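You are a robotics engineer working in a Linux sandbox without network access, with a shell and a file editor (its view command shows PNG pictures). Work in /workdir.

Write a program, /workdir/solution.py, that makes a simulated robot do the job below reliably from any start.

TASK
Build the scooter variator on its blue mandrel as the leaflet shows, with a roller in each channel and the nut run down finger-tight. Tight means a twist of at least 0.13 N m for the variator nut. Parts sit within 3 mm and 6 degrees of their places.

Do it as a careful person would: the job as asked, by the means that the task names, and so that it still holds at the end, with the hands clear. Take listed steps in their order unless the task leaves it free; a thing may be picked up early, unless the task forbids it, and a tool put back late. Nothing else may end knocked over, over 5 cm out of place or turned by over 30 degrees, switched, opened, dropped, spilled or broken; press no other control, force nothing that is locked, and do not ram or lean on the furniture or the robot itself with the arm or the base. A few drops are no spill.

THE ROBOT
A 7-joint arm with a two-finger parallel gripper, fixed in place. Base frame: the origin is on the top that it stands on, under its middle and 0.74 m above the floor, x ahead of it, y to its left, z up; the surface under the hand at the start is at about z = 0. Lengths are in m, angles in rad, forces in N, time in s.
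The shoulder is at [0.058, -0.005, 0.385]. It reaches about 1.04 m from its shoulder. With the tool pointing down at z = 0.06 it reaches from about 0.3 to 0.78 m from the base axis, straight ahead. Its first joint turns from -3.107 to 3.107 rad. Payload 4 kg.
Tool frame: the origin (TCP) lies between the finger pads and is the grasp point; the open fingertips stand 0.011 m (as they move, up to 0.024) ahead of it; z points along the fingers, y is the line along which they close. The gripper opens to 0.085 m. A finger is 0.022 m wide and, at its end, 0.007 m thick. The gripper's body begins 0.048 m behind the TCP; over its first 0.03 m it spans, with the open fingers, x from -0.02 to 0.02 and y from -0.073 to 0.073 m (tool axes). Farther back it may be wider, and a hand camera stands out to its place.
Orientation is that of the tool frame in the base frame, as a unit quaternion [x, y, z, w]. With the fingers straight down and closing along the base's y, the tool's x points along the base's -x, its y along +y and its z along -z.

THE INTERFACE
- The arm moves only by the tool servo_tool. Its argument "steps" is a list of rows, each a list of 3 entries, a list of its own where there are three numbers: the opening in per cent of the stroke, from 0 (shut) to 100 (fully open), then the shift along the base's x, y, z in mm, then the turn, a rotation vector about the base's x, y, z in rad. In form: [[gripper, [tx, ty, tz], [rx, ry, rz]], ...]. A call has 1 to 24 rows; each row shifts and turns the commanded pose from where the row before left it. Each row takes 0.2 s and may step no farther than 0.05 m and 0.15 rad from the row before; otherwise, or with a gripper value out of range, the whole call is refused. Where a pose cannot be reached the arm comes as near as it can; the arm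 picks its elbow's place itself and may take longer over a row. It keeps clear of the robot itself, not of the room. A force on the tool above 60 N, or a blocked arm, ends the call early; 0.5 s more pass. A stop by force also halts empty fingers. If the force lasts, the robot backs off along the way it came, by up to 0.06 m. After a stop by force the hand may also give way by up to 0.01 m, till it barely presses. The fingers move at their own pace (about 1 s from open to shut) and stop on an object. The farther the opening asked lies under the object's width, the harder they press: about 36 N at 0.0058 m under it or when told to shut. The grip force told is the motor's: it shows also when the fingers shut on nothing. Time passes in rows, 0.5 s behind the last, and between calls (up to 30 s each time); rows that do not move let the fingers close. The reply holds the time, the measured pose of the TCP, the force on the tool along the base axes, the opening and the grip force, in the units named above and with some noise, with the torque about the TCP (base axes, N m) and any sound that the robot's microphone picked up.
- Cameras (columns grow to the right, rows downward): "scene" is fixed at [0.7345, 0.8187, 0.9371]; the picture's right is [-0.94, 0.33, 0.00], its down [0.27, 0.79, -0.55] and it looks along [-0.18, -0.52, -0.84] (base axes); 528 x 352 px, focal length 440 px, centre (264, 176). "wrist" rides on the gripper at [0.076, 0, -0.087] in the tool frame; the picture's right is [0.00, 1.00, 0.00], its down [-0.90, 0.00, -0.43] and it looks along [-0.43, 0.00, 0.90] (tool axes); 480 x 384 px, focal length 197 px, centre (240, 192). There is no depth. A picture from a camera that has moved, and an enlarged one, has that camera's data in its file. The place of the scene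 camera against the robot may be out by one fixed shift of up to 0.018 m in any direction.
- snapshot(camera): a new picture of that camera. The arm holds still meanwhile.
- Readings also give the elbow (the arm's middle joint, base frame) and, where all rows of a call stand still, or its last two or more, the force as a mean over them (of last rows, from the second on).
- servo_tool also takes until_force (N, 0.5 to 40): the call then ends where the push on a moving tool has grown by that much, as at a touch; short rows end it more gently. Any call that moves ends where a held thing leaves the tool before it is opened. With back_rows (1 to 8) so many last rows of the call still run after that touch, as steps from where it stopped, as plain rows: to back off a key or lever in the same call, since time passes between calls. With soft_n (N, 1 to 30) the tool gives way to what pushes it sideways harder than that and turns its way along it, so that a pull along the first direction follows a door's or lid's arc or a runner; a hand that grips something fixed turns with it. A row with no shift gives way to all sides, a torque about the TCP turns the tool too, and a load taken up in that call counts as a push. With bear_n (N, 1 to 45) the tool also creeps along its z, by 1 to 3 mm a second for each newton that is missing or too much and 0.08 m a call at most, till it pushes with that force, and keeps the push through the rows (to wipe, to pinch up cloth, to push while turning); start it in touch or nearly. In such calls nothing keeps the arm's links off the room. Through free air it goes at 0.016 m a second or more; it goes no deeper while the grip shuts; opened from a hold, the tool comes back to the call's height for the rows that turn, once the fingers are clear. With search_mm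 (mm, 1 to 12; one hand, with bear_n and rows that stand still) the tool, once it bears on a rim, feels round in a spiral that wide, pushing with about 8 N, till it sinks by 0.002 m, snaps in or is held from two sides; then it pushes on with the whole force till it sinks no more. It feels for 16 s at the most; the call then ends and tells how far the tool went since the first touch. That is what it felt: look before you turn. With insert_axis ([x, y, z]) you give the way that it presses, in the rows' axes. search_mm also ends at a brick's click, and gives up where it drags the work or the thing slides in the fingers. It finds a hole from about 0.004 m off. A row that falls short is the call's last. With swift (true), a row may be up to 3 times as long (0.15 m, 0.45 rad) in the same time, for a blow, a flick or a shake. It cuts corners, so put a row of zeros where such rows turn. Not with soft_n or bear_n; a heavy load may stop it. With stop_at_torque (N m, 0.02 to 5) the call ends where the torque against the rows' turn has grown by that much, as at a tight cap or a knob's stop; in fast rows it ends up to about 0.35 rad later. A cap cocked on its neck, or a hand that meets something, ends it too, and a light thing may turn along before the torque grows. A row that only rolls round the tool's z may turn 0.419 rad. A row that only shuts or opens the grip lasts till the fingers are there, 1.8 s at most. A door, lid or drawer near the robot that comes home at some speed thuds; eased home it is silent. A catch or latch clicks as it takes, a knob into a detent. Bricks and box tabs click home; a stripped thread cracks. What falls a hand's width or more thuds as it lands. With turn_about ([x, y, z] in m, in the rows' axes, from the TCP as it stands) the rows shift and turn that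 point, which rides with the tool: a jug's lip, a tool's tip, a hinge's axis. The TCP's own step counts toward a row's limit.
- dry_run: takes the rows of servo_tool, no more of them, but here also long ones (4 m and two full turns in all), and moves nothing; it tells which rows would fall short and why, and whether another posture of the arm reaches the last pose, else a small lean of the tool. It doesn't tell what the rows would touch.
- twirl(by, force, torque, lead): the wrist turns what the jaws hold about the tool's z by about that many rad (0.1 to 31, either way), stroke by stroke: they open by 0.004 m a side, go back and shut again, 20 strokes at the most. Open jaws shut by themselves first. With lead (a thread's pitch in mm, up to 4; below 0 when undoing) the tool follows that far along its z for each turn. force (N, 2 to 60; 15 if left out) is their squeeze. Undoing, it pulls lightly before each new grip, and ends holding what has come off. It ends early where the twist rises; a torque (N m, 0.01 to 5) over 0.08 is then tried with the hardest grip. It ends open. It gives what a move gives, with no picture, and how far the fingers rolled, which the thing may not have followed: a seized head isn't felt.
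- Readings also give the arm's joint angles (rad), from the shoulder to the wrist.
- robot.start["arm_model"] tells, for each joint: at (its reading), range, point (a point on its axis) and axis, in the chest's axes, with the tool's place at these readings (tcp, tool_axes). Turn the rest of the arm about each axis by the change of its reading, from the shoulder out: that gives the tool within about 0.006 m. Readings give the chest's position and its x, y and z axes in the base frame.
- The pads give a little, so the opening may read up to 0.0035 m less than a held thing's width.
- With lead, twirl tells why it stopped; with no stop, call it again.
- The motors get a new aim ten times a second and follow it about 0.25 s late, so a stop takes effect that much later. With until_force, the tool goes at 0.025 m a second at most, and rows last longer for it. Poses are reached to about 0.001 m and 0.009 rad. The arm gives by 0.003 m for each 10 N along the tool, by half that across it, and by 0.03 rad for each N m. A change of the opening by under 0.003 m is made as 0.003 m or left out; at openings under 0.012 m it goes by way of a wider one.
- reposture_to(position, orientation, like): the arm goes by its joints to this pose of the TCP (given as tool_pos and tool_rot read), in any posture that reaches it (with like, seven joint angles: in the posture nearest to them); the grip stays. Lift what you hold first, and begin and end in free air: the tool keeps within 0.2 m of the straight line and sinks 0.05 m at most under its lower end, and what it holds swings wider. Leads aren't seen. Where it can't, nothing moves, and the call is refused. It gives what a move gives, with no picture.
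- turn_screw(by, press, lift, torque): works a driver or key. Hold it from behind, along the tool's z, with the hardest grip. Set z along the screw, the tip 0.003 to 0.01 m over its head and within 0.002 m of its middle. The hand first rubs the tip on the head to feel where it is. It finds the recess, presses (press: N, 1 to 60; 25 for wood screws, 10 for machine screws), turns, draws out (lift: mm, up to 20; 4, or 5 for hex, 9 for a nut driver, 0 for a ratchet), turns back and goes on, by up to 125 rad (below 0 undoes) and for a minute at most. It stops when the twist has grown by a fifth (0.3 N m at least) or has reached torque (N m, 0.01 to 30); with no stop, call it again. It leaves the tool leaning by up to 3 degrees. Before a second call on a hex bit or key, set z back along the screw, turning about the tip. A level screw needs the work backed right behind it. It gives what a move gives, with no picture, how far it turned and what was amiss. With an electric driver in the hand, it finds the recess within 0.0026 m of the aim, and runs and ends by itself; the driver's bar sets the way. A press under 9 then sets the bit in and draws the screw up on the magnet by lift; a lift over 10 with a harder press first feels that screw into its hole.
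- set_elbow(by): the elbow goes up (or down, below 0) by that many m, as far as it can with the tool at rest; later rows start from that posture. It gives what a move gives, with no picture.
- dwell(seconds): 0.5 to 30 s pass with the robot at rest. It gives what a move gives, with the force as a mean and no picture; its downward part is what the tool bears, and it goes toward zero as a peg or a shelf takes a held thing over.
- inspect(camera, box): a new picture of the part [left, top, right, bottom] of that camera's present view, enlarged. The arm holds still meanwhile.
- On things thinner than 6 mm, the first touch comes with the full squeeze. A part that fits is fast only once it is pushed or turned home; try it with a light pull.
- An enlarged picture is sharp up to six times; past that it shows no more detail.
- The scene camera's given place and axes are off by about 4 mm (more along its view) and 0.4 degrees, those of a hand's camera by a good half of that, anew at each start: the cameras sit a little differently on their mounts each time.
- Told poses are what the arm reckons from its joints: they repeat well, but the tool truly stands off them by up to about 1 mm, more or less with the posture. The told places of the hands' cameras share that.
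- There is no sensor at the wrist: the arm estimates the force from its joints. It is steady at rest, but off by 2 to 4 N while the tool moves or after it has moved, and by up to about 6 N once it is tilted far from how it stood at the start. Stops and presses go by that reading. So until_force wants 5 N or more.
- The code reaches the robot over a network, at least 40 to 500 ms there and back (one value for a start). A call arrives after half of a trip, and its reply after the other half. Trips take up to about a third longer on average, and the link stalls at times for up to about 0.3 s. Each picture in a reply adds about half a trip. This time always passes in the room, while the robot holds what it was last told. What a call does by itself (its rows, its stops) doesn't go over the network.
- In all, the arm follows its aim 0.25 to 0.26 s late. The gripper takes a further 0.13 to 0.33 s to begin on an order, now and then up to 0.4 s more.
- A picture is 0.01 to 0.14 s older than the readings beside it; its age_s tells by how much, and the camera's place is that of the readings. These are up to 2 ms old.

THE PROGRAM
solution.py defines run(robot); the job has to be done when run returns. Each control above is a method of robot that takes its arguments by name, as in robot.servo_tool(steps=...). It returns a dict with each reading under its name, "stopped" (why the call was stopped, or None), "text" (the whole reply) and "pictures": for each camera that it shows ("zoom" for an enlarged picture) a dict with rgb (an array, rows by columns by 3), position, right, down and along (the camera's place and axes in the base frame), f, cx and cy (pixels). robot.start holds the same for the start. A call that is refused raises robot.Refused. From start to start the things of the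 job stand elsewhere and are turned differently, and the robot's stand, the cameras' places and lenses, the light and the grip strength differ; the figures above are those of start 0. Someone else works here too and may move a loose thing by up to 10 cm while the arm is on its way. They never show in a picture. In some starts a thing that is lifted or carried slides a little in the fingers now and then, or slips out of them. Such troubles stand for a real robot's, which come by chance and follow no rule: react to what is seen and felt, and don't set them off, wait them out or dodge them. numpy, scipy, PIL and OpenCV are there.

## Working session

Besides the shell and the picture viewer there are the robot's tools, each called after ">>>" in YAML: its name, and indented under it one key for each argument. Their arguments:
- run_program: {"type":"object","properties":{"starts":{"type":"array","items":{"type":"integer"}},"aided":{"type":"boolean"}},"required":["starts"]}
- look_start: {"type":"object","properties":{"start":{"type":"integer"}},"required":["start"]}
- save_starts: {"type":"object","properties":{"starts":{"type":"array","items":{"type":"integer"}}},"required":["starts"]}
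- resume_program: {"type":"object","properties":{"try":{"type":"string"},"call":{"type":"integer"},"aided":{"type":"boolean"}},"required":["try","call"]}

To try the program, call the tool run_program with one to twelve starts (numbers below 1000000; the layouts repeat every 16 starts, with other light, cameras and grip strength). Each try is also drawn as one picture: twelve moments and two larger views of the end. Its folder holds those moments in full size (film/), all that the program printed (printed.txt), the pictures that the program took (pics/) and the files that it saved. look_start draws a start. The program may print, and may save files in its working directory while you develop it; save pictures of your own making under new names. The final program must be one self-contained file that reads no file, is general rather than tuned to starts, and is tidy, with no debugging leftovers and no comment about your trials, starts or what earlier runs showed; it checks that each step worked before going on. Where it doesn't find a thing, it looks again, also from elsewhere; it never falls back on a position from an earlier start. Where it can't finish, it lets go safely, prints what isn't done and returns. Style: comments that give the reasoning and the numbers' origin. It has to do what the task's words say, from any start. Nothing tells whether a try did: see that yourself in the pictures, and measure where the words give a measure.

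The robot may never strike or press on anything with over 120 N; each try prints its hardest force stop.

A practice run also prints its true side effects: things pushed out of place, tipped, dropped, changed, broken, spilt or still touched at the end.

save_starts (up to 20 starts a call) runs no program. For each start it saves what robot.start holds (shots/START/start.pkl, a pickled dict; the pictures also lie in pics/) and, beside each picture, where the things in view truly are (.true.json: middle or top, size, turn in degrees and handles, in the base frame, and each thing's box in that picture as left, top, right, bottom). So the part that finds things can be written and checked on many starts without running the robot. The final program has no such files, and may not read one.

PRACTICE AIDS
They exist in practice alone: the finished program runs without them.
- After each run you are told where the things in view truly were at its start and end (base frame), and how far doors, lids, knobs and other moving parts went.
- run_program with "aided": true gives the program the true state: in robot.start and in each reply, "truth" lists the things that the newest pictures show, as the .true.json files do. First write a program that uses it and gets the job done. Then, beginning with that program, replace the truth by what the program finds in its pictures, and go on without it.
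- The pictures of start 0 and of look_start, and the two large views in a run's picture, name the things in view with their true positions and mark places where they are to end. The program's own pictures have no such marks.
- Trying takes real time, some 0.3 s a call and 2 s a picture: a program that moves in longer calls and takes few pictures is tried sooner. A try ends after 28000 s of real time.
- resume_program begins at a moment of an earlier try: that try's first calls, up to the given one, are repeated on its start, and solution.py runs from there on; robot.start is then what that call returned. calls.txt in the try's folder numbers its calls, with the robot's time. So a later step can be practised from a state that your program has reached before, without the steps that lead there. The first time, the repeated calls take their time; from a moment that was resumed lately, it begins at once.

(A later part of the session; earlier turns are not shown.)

```bash
cd /workdir && cat src/80_job.py && cat dev/hooks.py && cat build.sh resume.sh dev/sub.py
```

```text
# ---------------------------------------------------------------------------------------------
# The job
# ---------------------------------------------------------------------------------------------

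# How high over the bench each part's underside sits when it is built in: the mandrel's shoulder
# and then the parts' lengths. The sliding face goes round the boss.
SEATS = {DOG: 0.0245, FINNED: 0.034, SHIM: 0.065, BOSS: 0.067, SLIDING: 0.067, RAMP: 0.098,
         COLLAR: 0.115, WASHER: 0.127, NUT: 0.1295}
# In the sliding face's frame: a roller at the inner end of its channel, and a guide on its post.
ROLLER_SEAT = Pose([0.0277, 0.0075, 0.021], turn([np.pi / 2, 0, 0]))
GUIDE_SEAT = Pose([0.04715, 0, 0.0269])
ON_SHAFT = (0.0005, 0.0005, 0.0003, 0.002, 0.002, 0.05)      # spreads of a fit
THREAD_START = 0.1365    # the nut slides on as far as this before it has to be turned
THREAD_PITCH = 1.25      # mm; from the turns that it takes to the washer
NUT_TORQUE = 0.25        # N m; about twice the 0.13 that is asked for


class Job(Hand):

    def find_mandrel(self):
        azimuth = self.arm.polar(self.arm.tool.p)[1]
        for swing in (0, 0.5, -0.5, 1.0, -1.0, 0.25, -0.25):
            R = tool_axes(azimuth + swing, 12 * DEG)
            tool = Pose(self.arm.at_polar(0.46, azimuth + swing, 0.52) - R @ CAMERA_AT, R)
            with suppress(Setback):
                self.travel(tool)
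            picture, cell = self.eye.wide(), 0.002
            self.bench.learn_colour([picture])
            origin = picture.camera.p[:2] - 250 * cell
            colour = picture.on_grid(picture.chroma - self.bench.chroma, origin, cell, 500, 0.009)
            labels, count = ndimage.label(ndimage.binary_closing(Bench.hues(colour)["blue"], iterations=6))
            fits = []
            for label in range(1, count + 1):
                cells = np.argwhere(labels == label)[:, ::-1].astype(np.float32)
                if 0.005 < len(cells) * cell ** 2 < 0.014:         # the plate covers 0.011 m^2
                    guess = upright([*(origin + np.array(cv2.minAreaRect(cells)[0]) * cell), 0])
                    if picture.shows(drum(guess.p, 0.05, 0.03)).all():
                        fits += [refine([picture], MANDREL, pose, (0.01, 0.01, 0.01, 0.01, 0.01, 1))
                                 for pose in search(picture, MANDREL, spun(MANDREL, guess), 0.015)]
            fit = best_fit(fits)
            dbg('mandrel', picture, fit, (), len(fits))  # dbg
            if fit and fit.share > SURE:
                return upright(fit.pose.p * [1, 1, 0], fit.pose.yaw)
        raise GiveUp("the mandrel wasn't found")

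    def map_bench(self, pictures):
        self.bench.sightings = []
        for picture in pictures:
            picture.camera = picture.told @ self.eye.mount
            self.bench.sight(picture, self.bodies())
        self.bench.chart(pictures, self.bodies())

    def calibrate_camera(self):
        """Looks at the mandrel with the hand turned every way, from near and far."""
        azimuth, pictures, fits = self.arm.polar(self.mandrel.p)[1], [], []
        aim = self.mandrel.p + MANDREL.middle
        for swing, tilt, distance in ((0, 25, 0.27), (70, 25, 0.35), (140, 0, 0.28), (100, 0, 0.22),
                                      (0, 0, 0.35), (0, -15, 0.22), (-100, 0, 0.22), (-140, 0, 0.28),
                                      (-70, 25, 0.35), (0, 10, 0.23)):
            R = tool_axes(azimuth + swing * DEG, tilt * DEG)
            tool = Pose(aim - R @ (CAMERA_AT + distance * self.eye.told.R[:, 2]), R)
            if self.crowding(tool, STROKE, self.obstacles()) > 0 or not self.within_reach(tool):
                continue
            with suppress(Setback):
                self.travel(tool)
            picture = self.eye.close(aim, 0.085)
            fit = best_fit([refine([picture], MANDREL, pose, (0.01, 0.01, 0.01, 0.01, 0.01, 0.1))
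                            for pose in search(picture, MANDREL, [self.mandrel], 0.02)])
            dbg('calib', picture, fit, (), '')  # dbg
            if fit and fit.share > SURE:
                pictures.append(picture)
                fits.append(fit)
        if len(fits) < 4:
            raise GiveUp("the mandrel can't be made out")
        self.eye.mount, self.mandrel = calibrate(pictures, fits)
        log('mount', self.eye.mount.p / MM, Rotation.from_matrix(self.eye.mount.R).as_rotvec() / MM, 'mandrel', self.mandrel.p / MM, self.mandrel.yaw / DEG, len(fits))  # dbg

    def get_bearings(self):
        self.mandrel = self.find_mandrel()
        pictures = self.sweep(self.arm.polar(self.mandrel.p)[1], 55 * DEG)
        self.bench.learn_colour(pictures)
        self.map_bench(pictures)
        self.calibrate_camera()
        self.map_bench(pictures)
        dbg_map(self)  # dbg

    def pose_of(self, part):
        return next((pose for other, pose in self.built if other is part), None)

    def follow_turn(self, pictures):
        """The sliding face and the ramp plate turn freely on the shaft: measures how they stand."""
        centre = self.mandrel.p
        for part in filter(self.pose_of, (RAMP, SLIDING)):
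            others = [(other, pose) for other, pose in self.fixed() if other is not part]
            covered = others + ([(self.held.part, self.arm.tool @ self.held.pose)] if self.held else [])
            yaws = self.pose_of(part).yaw + np.arange(-6, 6.1, 1.5) * DEG
            fit = best_fit([refine(pictures, part, upright([*centre[:2], self.mandrel.p[2] + SEATS[part]], yaw),
                                   ON_SHAFT, covered, reaches=(4, 3, 2)) for yaw in yaws])
            dbg('turn', pictures[-1], fit, covered, wrap(fit.pose.yaw - self.pose_of(part).yaw) / DEG, (fit.pose.p - self.mandrel.p) / MM)  # dbg
            if fit.share > SURE:
                centre = fit.pose.p
                self.built = [*others[1:], (part, upright(centre, fit.pose.yaw))]

    def seats(self, part):
        """The poses in which the part may be built in next."""
        if part in (ROLLER, GUIDE):
            angles = range(30, 360, 60) if part is ROLLER else range(0, 360, 120)
            seats = [self.pose_of(SLIDING) @ upright([0, 0, 0], angle * DEG)
                     @ (ROLLER_SEAT if part is ROLLER else GUIDE_SEAT) for angle in angles]
            return [seat for seat in seats if all(flat_distance(seat.p, pose.p) > 0.015
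                                                  for other, pose in self.built if other is part)]
        if part is SLIDING:
            # The leaflet's view from above has one post over the middle of the plate's far side.
            away = self.mandrel.R[:, 1] * np.sign(self.mandrel.R[:, 1] @ (self.mandrel.p - self.arm.shoulder))
            yaws = bearing(away) + np.arange(3) * 120 * DEG
        elif part is RAMP:
            yaws = self.pose_of(SLIDING).yaw + np.arange(3) * 120 * DEG
        else:
            yaws = np.arange(12) * 30 * DEG
        # Washer and nut have only 1 mm of play, about the arm's own error. So the shaft's place is
        # taken from the ramp plate, as last seen from where the hand is now.
        axis = (self.pose_of(RAMP) or self.mandrel).p
        return [upright([*axis[:2], self.mandrel.p[2] + SEATS[part]], yaw) for yaw in yaws]

    def placings(self, part, held, width):
        """For a part held so: (cost, its seat, the tool's pose to let go in), best first."""
        options = []
        for seat in self.seats(part):
            if part is ROLLER:
                # The fingers are too wide for the channel: they stop 1.5 mm over its ribs and as
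                # far from the hub, and the roller drops in.
                outward, tools = seat.R[:, 0], []
                tips = seat.apply(part.middle) + 0.0028 * outward + 0.0025 * UP
                for swing in (0, np.pi):
                    tool = fingertips_at(tips, seat.yaw + swing, 0.0, width)
                    off = (tips - (tool @ held).apply(part.middle)) * [1, 1, 0]
                    tools.append(tool.shifted(off - min(off @ outward, 0.001) * outward))
            else:
                tools = [seat @ held.inverse()]
            for tool in tools:
                points, fall = self.mandrel.local(tool.apply(hand_points(width))), 0.0
                points = points[np.hypot(points[:, 0], points[:, 1]) < 0.02]
                # The palm must not come down on the shaft; the part slides the rest of the way.
                while len(points) and MANDREL.distance(points + fall * UP).min() < 0.0012:
                    fall += 0.002
                tool = tool.shifted((fall + 0.002 * (fall > 0)) * UP)
                cost = self.crowding(tool, width + 0.005, []) + self.awkwardness(tool) + 10 * fall
                if part in (ROLLER, GUIDE) and fall or self.arm.posture(tool.shifted(0.1 * UP)) is None:
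                    cost = np.inf
                options.append((cost, seat, tool))
        return sorted(options, key=lambda option: option[0])

    def fetch(self, part):
        """Ends holding the part so that it can be built in."""
        for _ in range(5):
            sighting, fit, picture = self.find(part)
            things = self.obstacles(spare=fit) + self.rest_under(fit, picture)
            pose = righted(part, fit.pose)

            def further(grip):
                held = grip.tool.inverse() @ pose
                if part is NUT and abs(tool_angles(grip.tool.R)[1]) > 1 * DEG:
                    return np.inf        # it is run down by turning about the tool's own axis
                # In the fingers, a guide shows its place better from the slot's side.
                blind = part is GUIDE and held.R[0, 0] < 0
                return self.placings(part, held, grip.width)[0][0] + 0.6 * blind

            grip = self.choose_grip(fit, things, further)
            if not grip:
                sighting.setbacks += 2
                raise Setback("there is no room for the fingers")
            self.take(fit, grip)
            if grip.turn_over is None:
                return
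            self.put_aside()
        raise Setback("it doesn't come to lie right")

    def rest_under(self, fit, picture):
        """Shim and washer lie on two rails, which the fingers have to stay beside."""
        if fit.part not in (SHIM, WASHER) or fit.pose.p[2] < REST_HEIGHT / 2:
            return []
        cover = [(fit.part, fit.pose)]
        guesses = spun(REST, upright(fit.pose.p * [1, 1, 0]))
        rest = best_fit([refine([picture], REST, pose, ON_BENCH, cover)
                         for pose in search(picture, REST, guesses, 0.003, cover)])
        dbg('rest', picture, rest, cover, rest.pose.yaw / DEG)  # dbg
        return [(REST, rest.pose)]

    def put_in(self):
        """Lowers the held part into its place. Returns that place."""
        part = self.held.part
        _, seat, tool = self.placings(part, self.held.pose, self.grip.width)[0]
        entry = seat.p[2] + 0.015 if part in (ROLLER, GUIDE) else self.mandrel.p[2] + MANDREL.height

        def at_height(tool, z):
            return tool.shifted(UP * (z - (tool @ self.held.pose).p[2]))

        self.travel(at_height(tool, entry + 0.012))
        for attempt in range(7):
            picture, here = self.look_in_hand(), self.arm.tool
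            if self.pose_of(SLIDING):
                self.follow_turn([picture, self.eye.close(self.mandrel.p + 0.1 * UP, 0.06)])
            _, seat, tool = min(
                self.placings(part, self.held.pose, self.grip.width), key=lambda option: (
                    np.linalg.norm(option[2].R - here.R) + 100 * flat_distance(option[2].p, here.p)))
            # From the third try on the aim goes round by the arm's own error, about 1 mm.
            tool = tool.shifted(0.001 * heading(attempt * 2.5) * (attempt > 1))
            force = min(10 + 3 * attempt, 20) + 5 * (part is GUIDE)
            self.go(at_height(tool, entry + 0.005))
            if part is GUIDE and not self.lower(at_height(tool, entry - 0.0055), force):
                # Once on its post, the guide turns the sliding face to match the plate's notch.
                lag = wrap(self.pose_of(RAMP).yaw - self.pose_of(SLIDING).yaw, RAMP.period)
                tool = tool.turned(lag * UP, self.mandrel.p)
                self.go(at_height(tool, entry - 0.0065))
            lowest = (tool @ self.held.pose).p[2]
            if part is NUT:
                lowest = self.mandrel.p[2] + THREAD_START + 0.002
            # What can be led all the way is pressed on its seat; the arm gives 2 mm at 7 N.
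            self.lower(tool.shifted(-0.002 * UP * (abs(lowest - seat.p[2]) < 1e-4)), force if part is not NUT else TOUCH)
            reached = (self.arm.tool @ self.held.pose).p[2]
            log('  reached', (reached - seat.p[2]) / MM, 'over seat; planned', (lowest - seat.p[2]) / MM)  # dbg
            if reached < lowest + 0.002:
                return seat
            self.go(at_height(self.arm.tool, entry + 0.012), step=0.01)
        raise Setback("it won't go into its place")

    def back_off(self):
        """Straight up till the fingertips are over the shaft."""
        self.rise(MANDREL.height + 0.045, step=0.015)

    def check(self, part, seat):
        """Looks for the part in its free seats, from aslant, where height shows. A second look
        is taken from another side. Returns its fit if it sits in one."""
        middle, small = seat.apply(part.middle), part in (ROLLER, GUIDE)
        side = seat.yaw + np.pi - self.arm.polar(middle)[1] if small else 0.0
        for swing in (0, 1.2):
            self.view(middle, (20 if part is ROLLER else 35) * DEG, 0.24, side + swing)
            pictures = [self.eye.close(middle, part.radius + 0.02)]
            if small:
                pictures.append(self.eye.close(self.mandrel.p + 0.1 * UP, 0.06))
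                self.follow_turn(pictures)
            fits = []
            for place in self.seats(part)[:None if small else 1]:
                guesses = [place.shifted(UP * dz * MM) for dz in np.arange(-3, 21, 1.5)]
                if part.period and not small:
                    guesses = [turned for guess in guesses for turned in spun(part, guess)]
                spread = (0.001, 0.001, 0.002, 0.05, 0.05, 0.05) if small else (0.0005, 0.0005, 0.003, 0.01, 0.01, 0.1)
                for guess in search(pictures[0], part, guesses[2:3] if part is ROLLER else guesses, 0.001, self.fixed()):
                    fits.append((refine(pictures[:1], part, guess, spread, self.fixed()), place))
            if fits:
                fit, place = max(fits, key=lambda pair: pair[0].worth)
                off = fit.middle - place.apply(part.middle)
                dbg('check', pictures[0], fit, self.fixed(), off / MM, fit.pose.yaw / DEG)  # dbg
                if fit.share > SURE and np.linalg.norm(off) < 0.003:
                    return upright(place.p, fit.pose.yaw) if part in (SLIDING, RAMP) else place
        return None

    def tighten(self, seat):
        """Runs the nut down till the twist has risen to the torque in two goes in a row."""
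        width, underside, tight = GRIP_WIDTHS[NUT] * MM + 0.008, self.mandrel.p[2] + THREAD_START, 0
        self.arm.set_width(width)
        for _ in range(8):
            tips = np.array([*seat.p[:2], max(underside, seat.p[2]) + FINGER_FLOORS[NUT][0] * MM])
            self.go(fingertips_at(tips, tool_angles(self.arm.tool.R)[0], 0.0, width), step=0.005)
            reply = self.arm.call("twirl", by=15.0, force=15.0, torque=NUT_TORQUE, lead=THREAD_PITCH)
            log('twirl', reply['text'].replace('\n', ' | '))  # dbg
            underside -= reply["fingers rolled"] / (2 * np.pi) * THREAD_PITCH * MM
            tight = tight + 1 if "torque asked" in (reply["stopped"] or "") else 0
            if tight == 2:
                return
        raise Setback("it doesn't get tight")

    def recover(self):
        """Sets down what is still held, or else frees the fingers, and goes up."""
        for _ in range(3):
            with suppress(Setback):
                if self.held and self.holding():
                    self.back_off()
                    self.put_aside()
                elif self.held:
                    # The first place to look for what has slipped out is right below.
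                    self.bench.add(Sighting(self.arm.tool.p * [1, 1, 0], np.array(LOOKS[self.held.part][:4]), 1e-3))
                    self.held = None
                if not self.arm.opening:
                    self.arm.set_width(max(self.arm.width + 0.006, 0.02))
                self.back_off()
                return self.arm.set_width(STROKE)
        raise GiveUp("the arm can't get clear")

    def build_in(self, part):
        for attempt in range(6):
            log('==', part.name, attempt, 't', self.arm.reading['time'])  # dbg
            try:
                self.fetch(part)
                seat = self.put_in()
                self.let_go()
                if part is NUT:
                    self.tighten(seat)
            except Setback as setback:
                print(f"{part.name}: {setback}")
                log('SETBACK', setback, 'at', self.arm.tool.p / MM)  # dbg
                # What slips out over the mandrel may well have fallen into its place.
                lost = self.held and not self.holding()
                near = flat_distance(self.arm.tool.p, self.mandrel.p) < 0.07
                seat = min(self.seats(part), key=lambda seat: flat_distance(seat.p, self.arm.tool.p)) if lost and near else None
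            self.recover()
            with suppress(Setback):
                place = seat and self.check(part, seat)
                if place:
                    return self.built.append((part, place))
        raise GiveUp(f"the {part.name} couldn't be built in")


ORDER = [DOG, FINNED, SHIM, BOSS, SLIDING, *[ROLLER] * 6, RAMP, *[GUIDE] * 3, COLLAR, WASHER, NUT]


def run(robot):
    job = Job(robot)
    try:
        job.get_bearings()
        for part in ORDER:
            job.build_in(part)
        job.rise(TRAVEL_HEIGHTS[1])
        print("The variator is built.")
    except GiveUp as reason:
        print(f"Not finished: {reason}")


# ---- development hooks ----
import time as _time
_N = [0]
def _fmt(x):
    if isinstance(x, np.ndarray): return '[' + ' '.join('%.1f' % v if abs(v) >= 1 or v == 0 else '%.2f' % v for v in x.ravel()) + ']'
    if isinstance(x, (float, np.floating)): return '%.3g' % x if abs(x) < 100 else '%.0f' % x
    return str(x)
def log(*a):
    with open('log.txt', 'a') as f: f.write(' '.join(_fmt(x) for x in a) + '\n')
def dbg(tag, pic, fit, others, *extra):
    import pickle
    _N[0] += 1
    name = 'd%03d_%s_%s' % (_N[0], tag, fit.part.name.split()[0] if fit else 'none')
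    im = pic.rgb.astype(np.uint8).copy()
    if fit:
        P, T = visible_edges(pic, fit.part, fit.pose, others)
        if len(P):
            px, n = edge_normals(pic, fit.pose, P, T); o, su = match_edges(pic, px, n, 3)
            for u, a, b in zip(px, o, su):
                cv2.circle(im, (int(round(u[0])), int(round(u[1]))), 1, (0, 255, 0) if b > 0.5 and abs(a) < 1.6 else (255, 0, 255), -1)
    cv2.imwrite(name + '.jpg', im[..., ::-1])
    pickle.dump(dict(jpg=cv2.imencode('.png', pic.rgb.astype(np.uint8))[1], told=(pic.told.p, pic.told.R), camera=(pic.camera.p, pic.camera.R), tool=(pic.tool.p, pic.tool.R), f=pic.f, centre=pic.centre, width=pic.width,
                     fit=fit and (fit.part.name, fit.pose.p, fit.pose.R), others=[(p.name, w.p, w.R) for p, w in others]), open(name + '.pkl', 'wb'))
    log(' ', name, *((fit.share, 'at', fit.middle / MM) if fit else ()), *extra)
def dbg_map(job):
    B = job.bench
    im = cv2.applyColorMap((np.sqrt(B.heights / WALL) * 255).astype(np.uint8), cv2.COLORMAP_JET)
    im = cv2.resize(im, None, fx=2, fy=2, interpolation=cv2.INTER_NEAREST)
    for x in B.sightings: cv2.circle(im, tuple(np.round((x.p[:2] - B.ORIGIN) / B.CELL * 2).astype(int).tolist()), int(x.kind.radius / B.CELL * 2), (255, 255, 255), 1)
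    cv2.imwrite('map.png', im[::-1][60:760, 250:880])
    log('sightings', [(s.kind.name.split()[0], int(s.p[0] / MM), int(s.p[1] / MM)) for s in B.sightings])
import pickle as _pk, zlib as _zl, io as _io
_CALLS = [0]
_call0 = Arm.call
def _call(self, control, **a):
    _CALLS[0] += 1
    return _call0(self, control, **a)
Arm.call = _call
_PARTS = {p.name: p for p in LOOKS}
def _plain(p): return (p.p, p.R)
_build0 = Job.build_in
def _build(self, part):
    B = self.bench
    st = dict(calls=_CALLS[0], n=_N[0], opening=self.arm.opening, mandrel=_plain(self.mandrel), built=[(p.name, _plain(w)) for p, w in self.built],
              mount=_plain(self.eye.mount), told=_plain(self.eye.told), raw={k: self.eye.raw[k] for k in ('f', 'cx', 'cy')}, chroma=B.chroma,
              gaps=[g.astype(np.float16) for g in B.gaps], sightings=[s.__dict__ for s in B.sightings])
    open('state_%02d.bin' % len(self.built), 'wb').write(_zl.compress(_pk.dumps(st)))
    log('STATE', len(self.built), 'call', _CALLS[0])
    return _build0(self, part)
Job.build_in = _build
def _resume(path):
    st = _pk.loads(_zl.decompress(open(path, 'rb').read()))
    def eye_init(self, arm):
        self.arm, self.raw, self.told, self.mount = arm, dict(st['raw'], rgb=np.zeros((384, 480, 3))), Pose(*st['told']), Pose(*st['mount'])
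    Eye.__init__ = eye_init
    def bearings(self):
        _CALLS[0] = st['calls']; _N[0] = st['n']
        self.arm.opening, self.mandrel = st['opening'], Pose(*st['mandrel'])
        self.built = [(_PARTS[n], Pose(*w)) for n, w in st['built']]
        B = self.bench; B.chroma = st['chroma']; B.gaps = [g.astype(np.float32) for g in st['gaps']]
        for d in st['sightings']:
            s = Sighting(0, 0, 0); s.__dict__.update(d); B.sightings.append(s)
    Job.get_bearings = bearings
    del ORDER[:len(st['built'])]
#!/bin/sh
# ./build.sh        -> development build (with logs)
# ./build.sh final  -> the tidy final program
cd /workdir
if [ "$1" = final ]; then cat src/*.py | grep -v '# dbg$' | sed 's/#: //' > solution.py
else cat src/*.py dev/hooks.py $1 > solution.py; fi
python -m py_compile solution.py && wc -l solution.py
#!/bin/sh
# ./resume.sh RUN INDEX [extra.py] -> dev build that goes on from that state; prints the call number
cd /workdir
cat src/*.py dev/hooks.py $3 > solution.py
printf "_resume('/workdir/runs/%s/state_%02d.bin')\n" $1 $2 >> solution.py
python -m py_compile solution.py && grep "^STATE $2 " runs/$1/log.txt
def sub(p,*pairs):
    p='/workdir/src/'+p; s=open(p).read()
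    for a,b in pairs:
        assert a in s,(p,a); s=s.replace(a,b)
    open(p,'w').write(s)
def between(p,a,b,new):
    p='/workdir/src/'+p; s=open(p).read(); i=s.index(a); j=s.index(b,i) if b else len(s)
    open(p,'w').write(s[:i]+new+s[j:])
```

```bash
cd /workdir && cat src/40_vision.py
```

```text
# ---------------------------------------------------------------------------------------------
# Pictures, and fitting parts to them
# ---------------------------------------------------------------------------------------------

DIRECTIONS = 12     # edge directions are told apart in steps of 15 degrees


def told_camera(raw):
    axes = np.column_stack([raw["right"], raw["down"], raw["along"]])
    return Pose(raw["position"], Rotation.from_matrix(axes).as_matrix())


class Picture:
    """A picture of the hand camera, with the hand's pose and opening at that moment."""

    def __init__(self, raw, tool, width, mount):
        self.rgb = raw["rgb"].astype(np.float32)
        self.told = told_camera(raw)
        self.camera = self.told @ mount
        self.f, self.centre = raw["f"], np.array([raw["cx"], raw["cy"]]) - 0.5
        self.size = np.array(self.rgb.shape[1::-1])
        self.tool, self.width = tool, width

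    def project(self, points):
        local = self.camera.local(points)
        return self.centre + self.f * local[..., :2] / np.maximum(local[..., 2:], 1e-3)

    def ray(self, pixel):
        return unit(self.camera.R @ np.r_[(np.asarray(pixel) - self.centre) / self.f, 1.0])

    def on_plane(self, pixel, z):
        ray = self.ray(pixel)
        return self.camera.p + ray * (z - self.camera.p[2]) / min(ray[2], -0.05)

    def pixel_size(self, point):
        return self.camera.local(point)[2] / self.f

    def on_grid(self, image, origin, cell, cells, z):
        """An image of this picture's size, laid on a level grid at height z; 0 outside the view."""
        lens = np.array([[self.f, 0, self.centre[0]], [0, self.f, self.centre[1]], [0, 0, 1]])
        corner = np.array([*origin, z]) - self.camera.p
        H = lens @ self.camera.R.T @ np.column_stack([[cell, 0, 0], [0, cell, 0], corner])
        laid = cv2.warpPerspective(image.astype(np.float32), H, (cells, cells),
                                   flags=cv2.INTER_LINEAR | cv2.WARP_INVERSE_MAP)
        index = np.arange(cells)
        laid[H[2, 0] * index + H[2, 1] * index[:, None] + H[2, 2] < 0.01] = 0    # behind the lens
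        return laid

    def silhouette(self, bodies):
        """The pixels covered by these convex bodies, each given by points on it."""
        mask = np.zeros(self.rgb.shape[:2], np.uint8)
        for points in bodies:
            if self.camera.local(points)[:, 2].min() > 0.005:
                cv2.fillConvexPoly(mask, cv2.convexHull(np.round(self.project(points)).astype(np.int32)), 1)
        return mask > 0

    def shows(self, points, border=4):
        """Which points lie in the frame and not behind the hand."""
        points = np.atleast_2d(points)
        pixels = self.project(points)
        seen = ((pixels > border) & (pixels < self.size - 1 - border)).all(-1)
        start = self.tool.local(points)
        way = self.tool.local(self.camera.p) - start
        way[np.abs(way) < 1e-9] = 1e-9
        for low, high in hand_boxes(self.width)[:9]:
            a, b = (low - 0.0008 - start) / way, (high + 0.0008 - start) / way
            enter, leave = np.minimum(a, b).max(-1), np.maximum(a, b).min(-1)
            seen &= ~((enter < leave) & (leave > 0) & (enter < 1))
        return seen

    @cached_property
    def smooth(self):
        return cv2.GaussianBlur(self.rgb, (0, 0), 1.0)

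    @cached_property
    def gradient(self):
        """Per pixel and colour, the change per pixel to the right and downward."""
        return np.dstack([cv2.Sobel(self.smooth, cv2.CV_32F, 1, 0) / 8,
                          cv2.Sobel(self.smooth, cv2.CV_32F, 0, 1) / 8])

    @cached_property
    def noise(self):
        """Most of any picture is flat, so the median gradient is its grain."""
        return max(float(np.median(np.linalg.norm(self.gradient, axis=2))), 0.4)

    @cached_property
    def edge_maps(self):
        """For each direction of the normal, how surely a pixel lies on such an edge (0 to 1)."""
        right, down = self.gradient[..., :3], self.gradient[..., 3:]
        xx, yy, xy = (right * right).sum(2), (down * down).sum(2), (right * down).sum(2)
        strength, angle = np.sqrt(xx + yy), 0.5 * np.arctan2(2 * xy, xx - yy)
        rows, columns = np.indices(strength.shape, np.float32)
        ridge = np.ones(strength.shape, bool)
        for side in (-1, 1):
            ridge &= strength >= cv2.remap(strength, columns + side * np.cos(angle),
                                           rows + side * np.sin(angle), cv2.INTER_LINEAR)
        sure = ridge * np.clip((strength / self.noise - 2) / 2.5, 0, 1)
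        return [(sure * (np.abs(wrap(angle - k * np.pi / DIRECTIONS, np.pi)) < 0.3))
                .astype(np.float32) for k in range(DIRECTIONS)]

    @cached_property
    def chroma(self):
        """log(red / green) and log(blue / green), which light and shade leave alone."""
        log = np.log(cv2.GaussianBlur(self.rgb, (0, 0), 0.8) + 4)
        return log[..., [0, 2]] - log[..., [1]]


def visible_edges(picture, part, pose, others=()):
    """The part's edge points that the picture can show, and their tangents, in the part's frame.
    others are (part, pose) pairs that may stand in the way."""
    eye = pose.local(picture.camera.p)
    points, tangents = part.outline(eye)
    keep = picture.shows(pose.apply(points))
    points, tangents = points[keep], tangents[keep]
    toward = unit(eye - points)
    keep = np.abs((toward * tangents).sum(1)) < 0.97
    sight = points[:, None] + toward[:, None] * np.geomspace(0.0006, 0.15, 28)[:, None]
    keep &= part.distance(sight).min(1) > -0.0001
    if others:
        sight = pose.apply(points[:, None] + toward[:, None] * np.arange(1, 140, 1.5)[:, None] * MM)
        for other, where in others:
            keep &= other.distance(where.local(sight)).min(1) > 0.0002
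    return points[keep], tangents[keep]


def edge_normals(picture, pose, points, tangents):
    pixels = picture.project(pose.apply(points))
    along = unit(picture.project(pose.apply(points + 1e-4 * tangents)) - pixels)
    return pixels, along[:, ::-1] * [-1, 1]


def match_edges(picture, pixels, normals, reach):
    """Along each normal, the offset of the likeliest edge within reach pixels, and its weight."""
    steps = np.arange(-reach - 0.5, reach + 0.6, 0.5)
    at = (pixels[:, None] + steps[:, None] * normals[:, None]).astype(np.float32)
    right, down = (cv2.remap(np.ascontiguousarray(picture.gradient[..., k:k + 3]), at[..., 0],
                             at[..., 1], cv2.INTER_CUBIC) for k in (0, 3))
    nx, ny = normals[:, 0, None, None], normals[:, 1, None, None]
    across = np.linalg.norm(right * nx + down * ny, axis=2)
    along = np.linalg.norm(down * nx - right * ny, axis=2)[:, 1:-1]
    before, here, after = across[:, :-2], across[:, 1:-1], across[:, 2:]
    sure = np.clip((here / picture.noise - 1.8) / 2.5, 0, 1)
    sure *= (here >= before) & (here >= after) & (along < 0.6 * here)
    best = np.argmax(sure * here ** 0.3 * np.exp(-(steps[1:-1] / reach) ** 2), axis=1)
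    index = np.arange(len(best)), best
    bend = np.minimum(before[index] - 2 * here[index] + after[index], -1e-6)
    peak = np.clip(0.5 * (before[index] - after[index]) / bend, -1, 1)
    return steps[1:-1][best] + 0.5 * peak, sure[index]


class Fit:
    """A part's pose with the share of its visible edges that were found, and their worth: the
    length of the edges found less 0.6 of those missed, to weigh rival poses and parts."""

    def __init__(self, part, pose, share=0.0, worth=-np.inf):
        self.part, self.pose, self.share, self.worth = part, pose, share, worth

    @property
    def middle(self):
        return self.pose.apply(self.part.middle)


def refine(pictures, part, pose, spread, others=(), reaches=(6, 4, 3, 2, 2), prior=None):
    """Moves the pose till the part's edges lie on the pictures'. spread says how far it may
    leave prior (the starting pose if none): along x, y, z and about them."""
    prior = pose if prior is None else prior
    stiffness = 1 / np.array(spread, float)
    edges = [visible_edges(picture, part, pose, others) for picture in pictures]
    views = [(picture, *edge) for picture, edge in zip(pictures, edges) if len(edge[0]) > 10]
    if not views:
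        return Fit(part, pose)
    for reach in reaches:
        middle = pose.apply(part.middle)
        rows = [np.diag(stiffness)]
        wanted = [stiffness * np.r_[prior.apply(part.middle) - middle,
                                    Rotation.from_matrix(prior.R @ pose.R.T).as_rotvec()]]
        terms = []
        for picture, points, tangents in views:
            pixels, normals = edge_normals(picture, pose, points, tangents)
            offsets, sure = match_edges(picture, pixels, normals, reach)
            world = pose.apply(points)
            local = picture.camera.local(world)
            slope = np.column_stack([normals, -(normals * local[:, :2]).sum(1) / local[:, 2]])
            slope = slope @ picture.camera.R.T * picture.f / local[:, 2:]
            # Neighbouring edge points err alike, so a picture counts as 60 points of 0.5 pixels.
            terms.append((np.hstack([slope, np.cross(world - middle, slope)]), offsets,
                          sure * 60 / max(len(sure), 60) / 0.5 ** 2))
        slope, offsets, weights = (np.concatenate(column) for column in zip(*terms))
        step = np.zeros(6)
        for _ in range(4):
            root = np.sqrt(weights / (1 + ((offsets - slope @ step) / (0.3 * reach)) ** 2))
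            step = np.linalg.lstsq(np.vstack([*rows, slope * root[:, None]]),
                                   np.concatenate([*wanted, offsets * root]), rcond=None)[0]
        pose = pose.turned(step[3:], middle).shifted(step[:3])
    found = total = 0.0
    for picture, points, tangents in views:
        offsets, sure = match_edges(picture, *edge_normals(picture, pose, points, tangents), 3)
        found += (sure * np.exp(-(offsets / 1.8) ** 4)).sum()
        total += len(sure)
    return Fit(part, pose, found / total, (found - 0.6 * (total - found)) * part.spacing)


def search(picture, part, guesses, reach, others=(), keep=3):
    """Slides each guessed pose over the picture by up to reach (m), level with the bench.
    Returns the few poses whose edges match best."""
    middle = guesses[0].apply(part.middle)
    size = picture.pixel_size(middle)
    shrink = max(int(round(0.0005 / size)), 1)       # cells of about half a millimetre
    span = int(reach / size / shrink) + 1
    maps = []
    for edges in picture.edge_maps:
        cells = cv2.dilate(edges, np.ones((shrink + 1,) * 2))[::shrink, ::shrink]
        maps.append(np.pad(cv2.GaussianBlur(cells, (0, 0), 0.7), span))
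    windows = np.lib.stride_tricks.sliding_window_view(np.array(maps), (2 * span + 1,) * 2, (1, 2))
    results = []
    for guess in guesses:
        points, tangents = visible_edges(picture, part, guess, others)
        if len(points) < 10:
            continue
        pixels, normals = edge_normals(picture, guess, points, tangents)
        bins = np.round(np.arctan2(normals[:, 1], normals[:, 0]) / np.pi * DIRECTIONS).astype(int)
        column, row = np.minimum(np.round(pixels / shrink).astype(int),
                                 np.array(windows.shape[2:0:-1]) - 1).T
        score = windows[bins % DIRECTIONS, row, column].sum(0) - 0.25 * len(points)
        centre = guess.apply(part.middle)
        for _ in range(2):
            v, u = np.unravel_index(np.argmax(score), score.shape)
            pixel = picture.project(centre) + (np.array([u, v]) - span) * shrink
            results.append((score[v, u], guess.shifted(picture.on_plane(pixel, centre[2]) - centre)))
            score[max(v - 3, 0):v + 4, max(u - 3, 0):u + 4] = -np.inf
    return [pose for _, pose in sorted(results, key=lambda result: -result[0])[:keep]]


def spun(part, pose, period=None):
    """The pose turned about the vertical in steps that move the part's rim by about 1.5 mm."""
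    period = part.period if period is None else period
    count = max(int(period * part.radius / 0.0015), 1)
    return [pose.turned(UP * period * k / count, pose.apply(part.middle)) for k in range(count)]


def best_fit(fits):
    return max(fits, key=lambda fit: fit.worth, default=None)


def calibrate(pictures, fits):
    """Finds how the camera truly sits on the hand from views of the mandrel from all round.
    fits are the mandrel's poses in the single pictures. Returns the mount and the mandrel's pose."""
    matches = []
    for picture, fit in zip(pictures, fits):
        points, tangents = visible_edges(picture, MANDREL, fit.pose)
        # The plate's rounded edges shift with the view; screws, shoulder and shaft don't.
        sharp = points[:, 2] > 0.0095
        pixels, normals = edge_normals(picture, fit.pose, points[sharp], tangents[sharp])
        offsets, sure = match_edges(picture, pixels, normals, 2.5)
        good = sure > 0.5
        matches.append((points[sharp][good], (pixels + offsets[:, None] * normals)[good],
                        normals[good]))

    def unpack(x):
        return Pose(x[:3] * MM, turn(x[3:6] * MM)), upright(x[6:9] * MM, x[9] * MM)

    def residuals(x):
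        mount, mandrel = unpack(x)
        errors = [x[:3] / 3, x[3:6] / 4]      # the data sheet's few mm and mrad
        for picture, (points, pixels, normals) in zip(pictures, matches):
            picture.camera = picture.told @ mount
            errors.append(((picture.project(mandrel.apply(points)) - pixels) * normals).sum(1))
        return np.concatenate(errors)

    start = np.r_[np.zeros(6), fits[0].pose.p / MM, fits[0].pose.yaw / MM]
    solution = least_squares(residuals, start, loss="soft_l1").x
    residuals(solution)
    return unpack(solution)



class Eye:
    """The hand camera."""

    def __init__(self, arm):
        self.arm, self.raw = arm, arm.reading["pictures"]["wrist"]
        self.told = arm.tool.inverse() @ told_camera(self.raw)
        self.mount = Pose(np.zeros(3))

    def take(self, box):
        raw = self.arm.call("inspect", camera="wrist", box=box)["pictures"]["zoom"]
        return Picture(raw, told_camera(raw) @ self.told.inverse(), self.arm.width, self.mount)

    def wide(self):
        """The part of the view that the open fingers leave free."""
        return self.take([105, 0, 375, 216])

    def close(self, point, radius):
        """An enlarged picture of what lies within radius of the point."""
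        local = (self.arm.tool @ self.told @ self.mount).local(point)
        centre = np.array([self.raw["cx"], self.raw["cy"]])
        # Boxes keep the frame's 5 : 4; one of 80 x 64 pixels is the sharpest there is.
        half = np.clip(np.ceil(self.raw["f"] * radius / local[2] / 4), 8, 48) * np.array([5, 4])
        pixel = np.round(centre + self.raw["f"] * local[:2] / local[2])
        pixel = np.clip(pixel, half, np.array(self.raw["rgb"].shape[1::-1]) - half)
        return self.take([int(side) for side in (*(pixel - half), *(pixel + half))])
```

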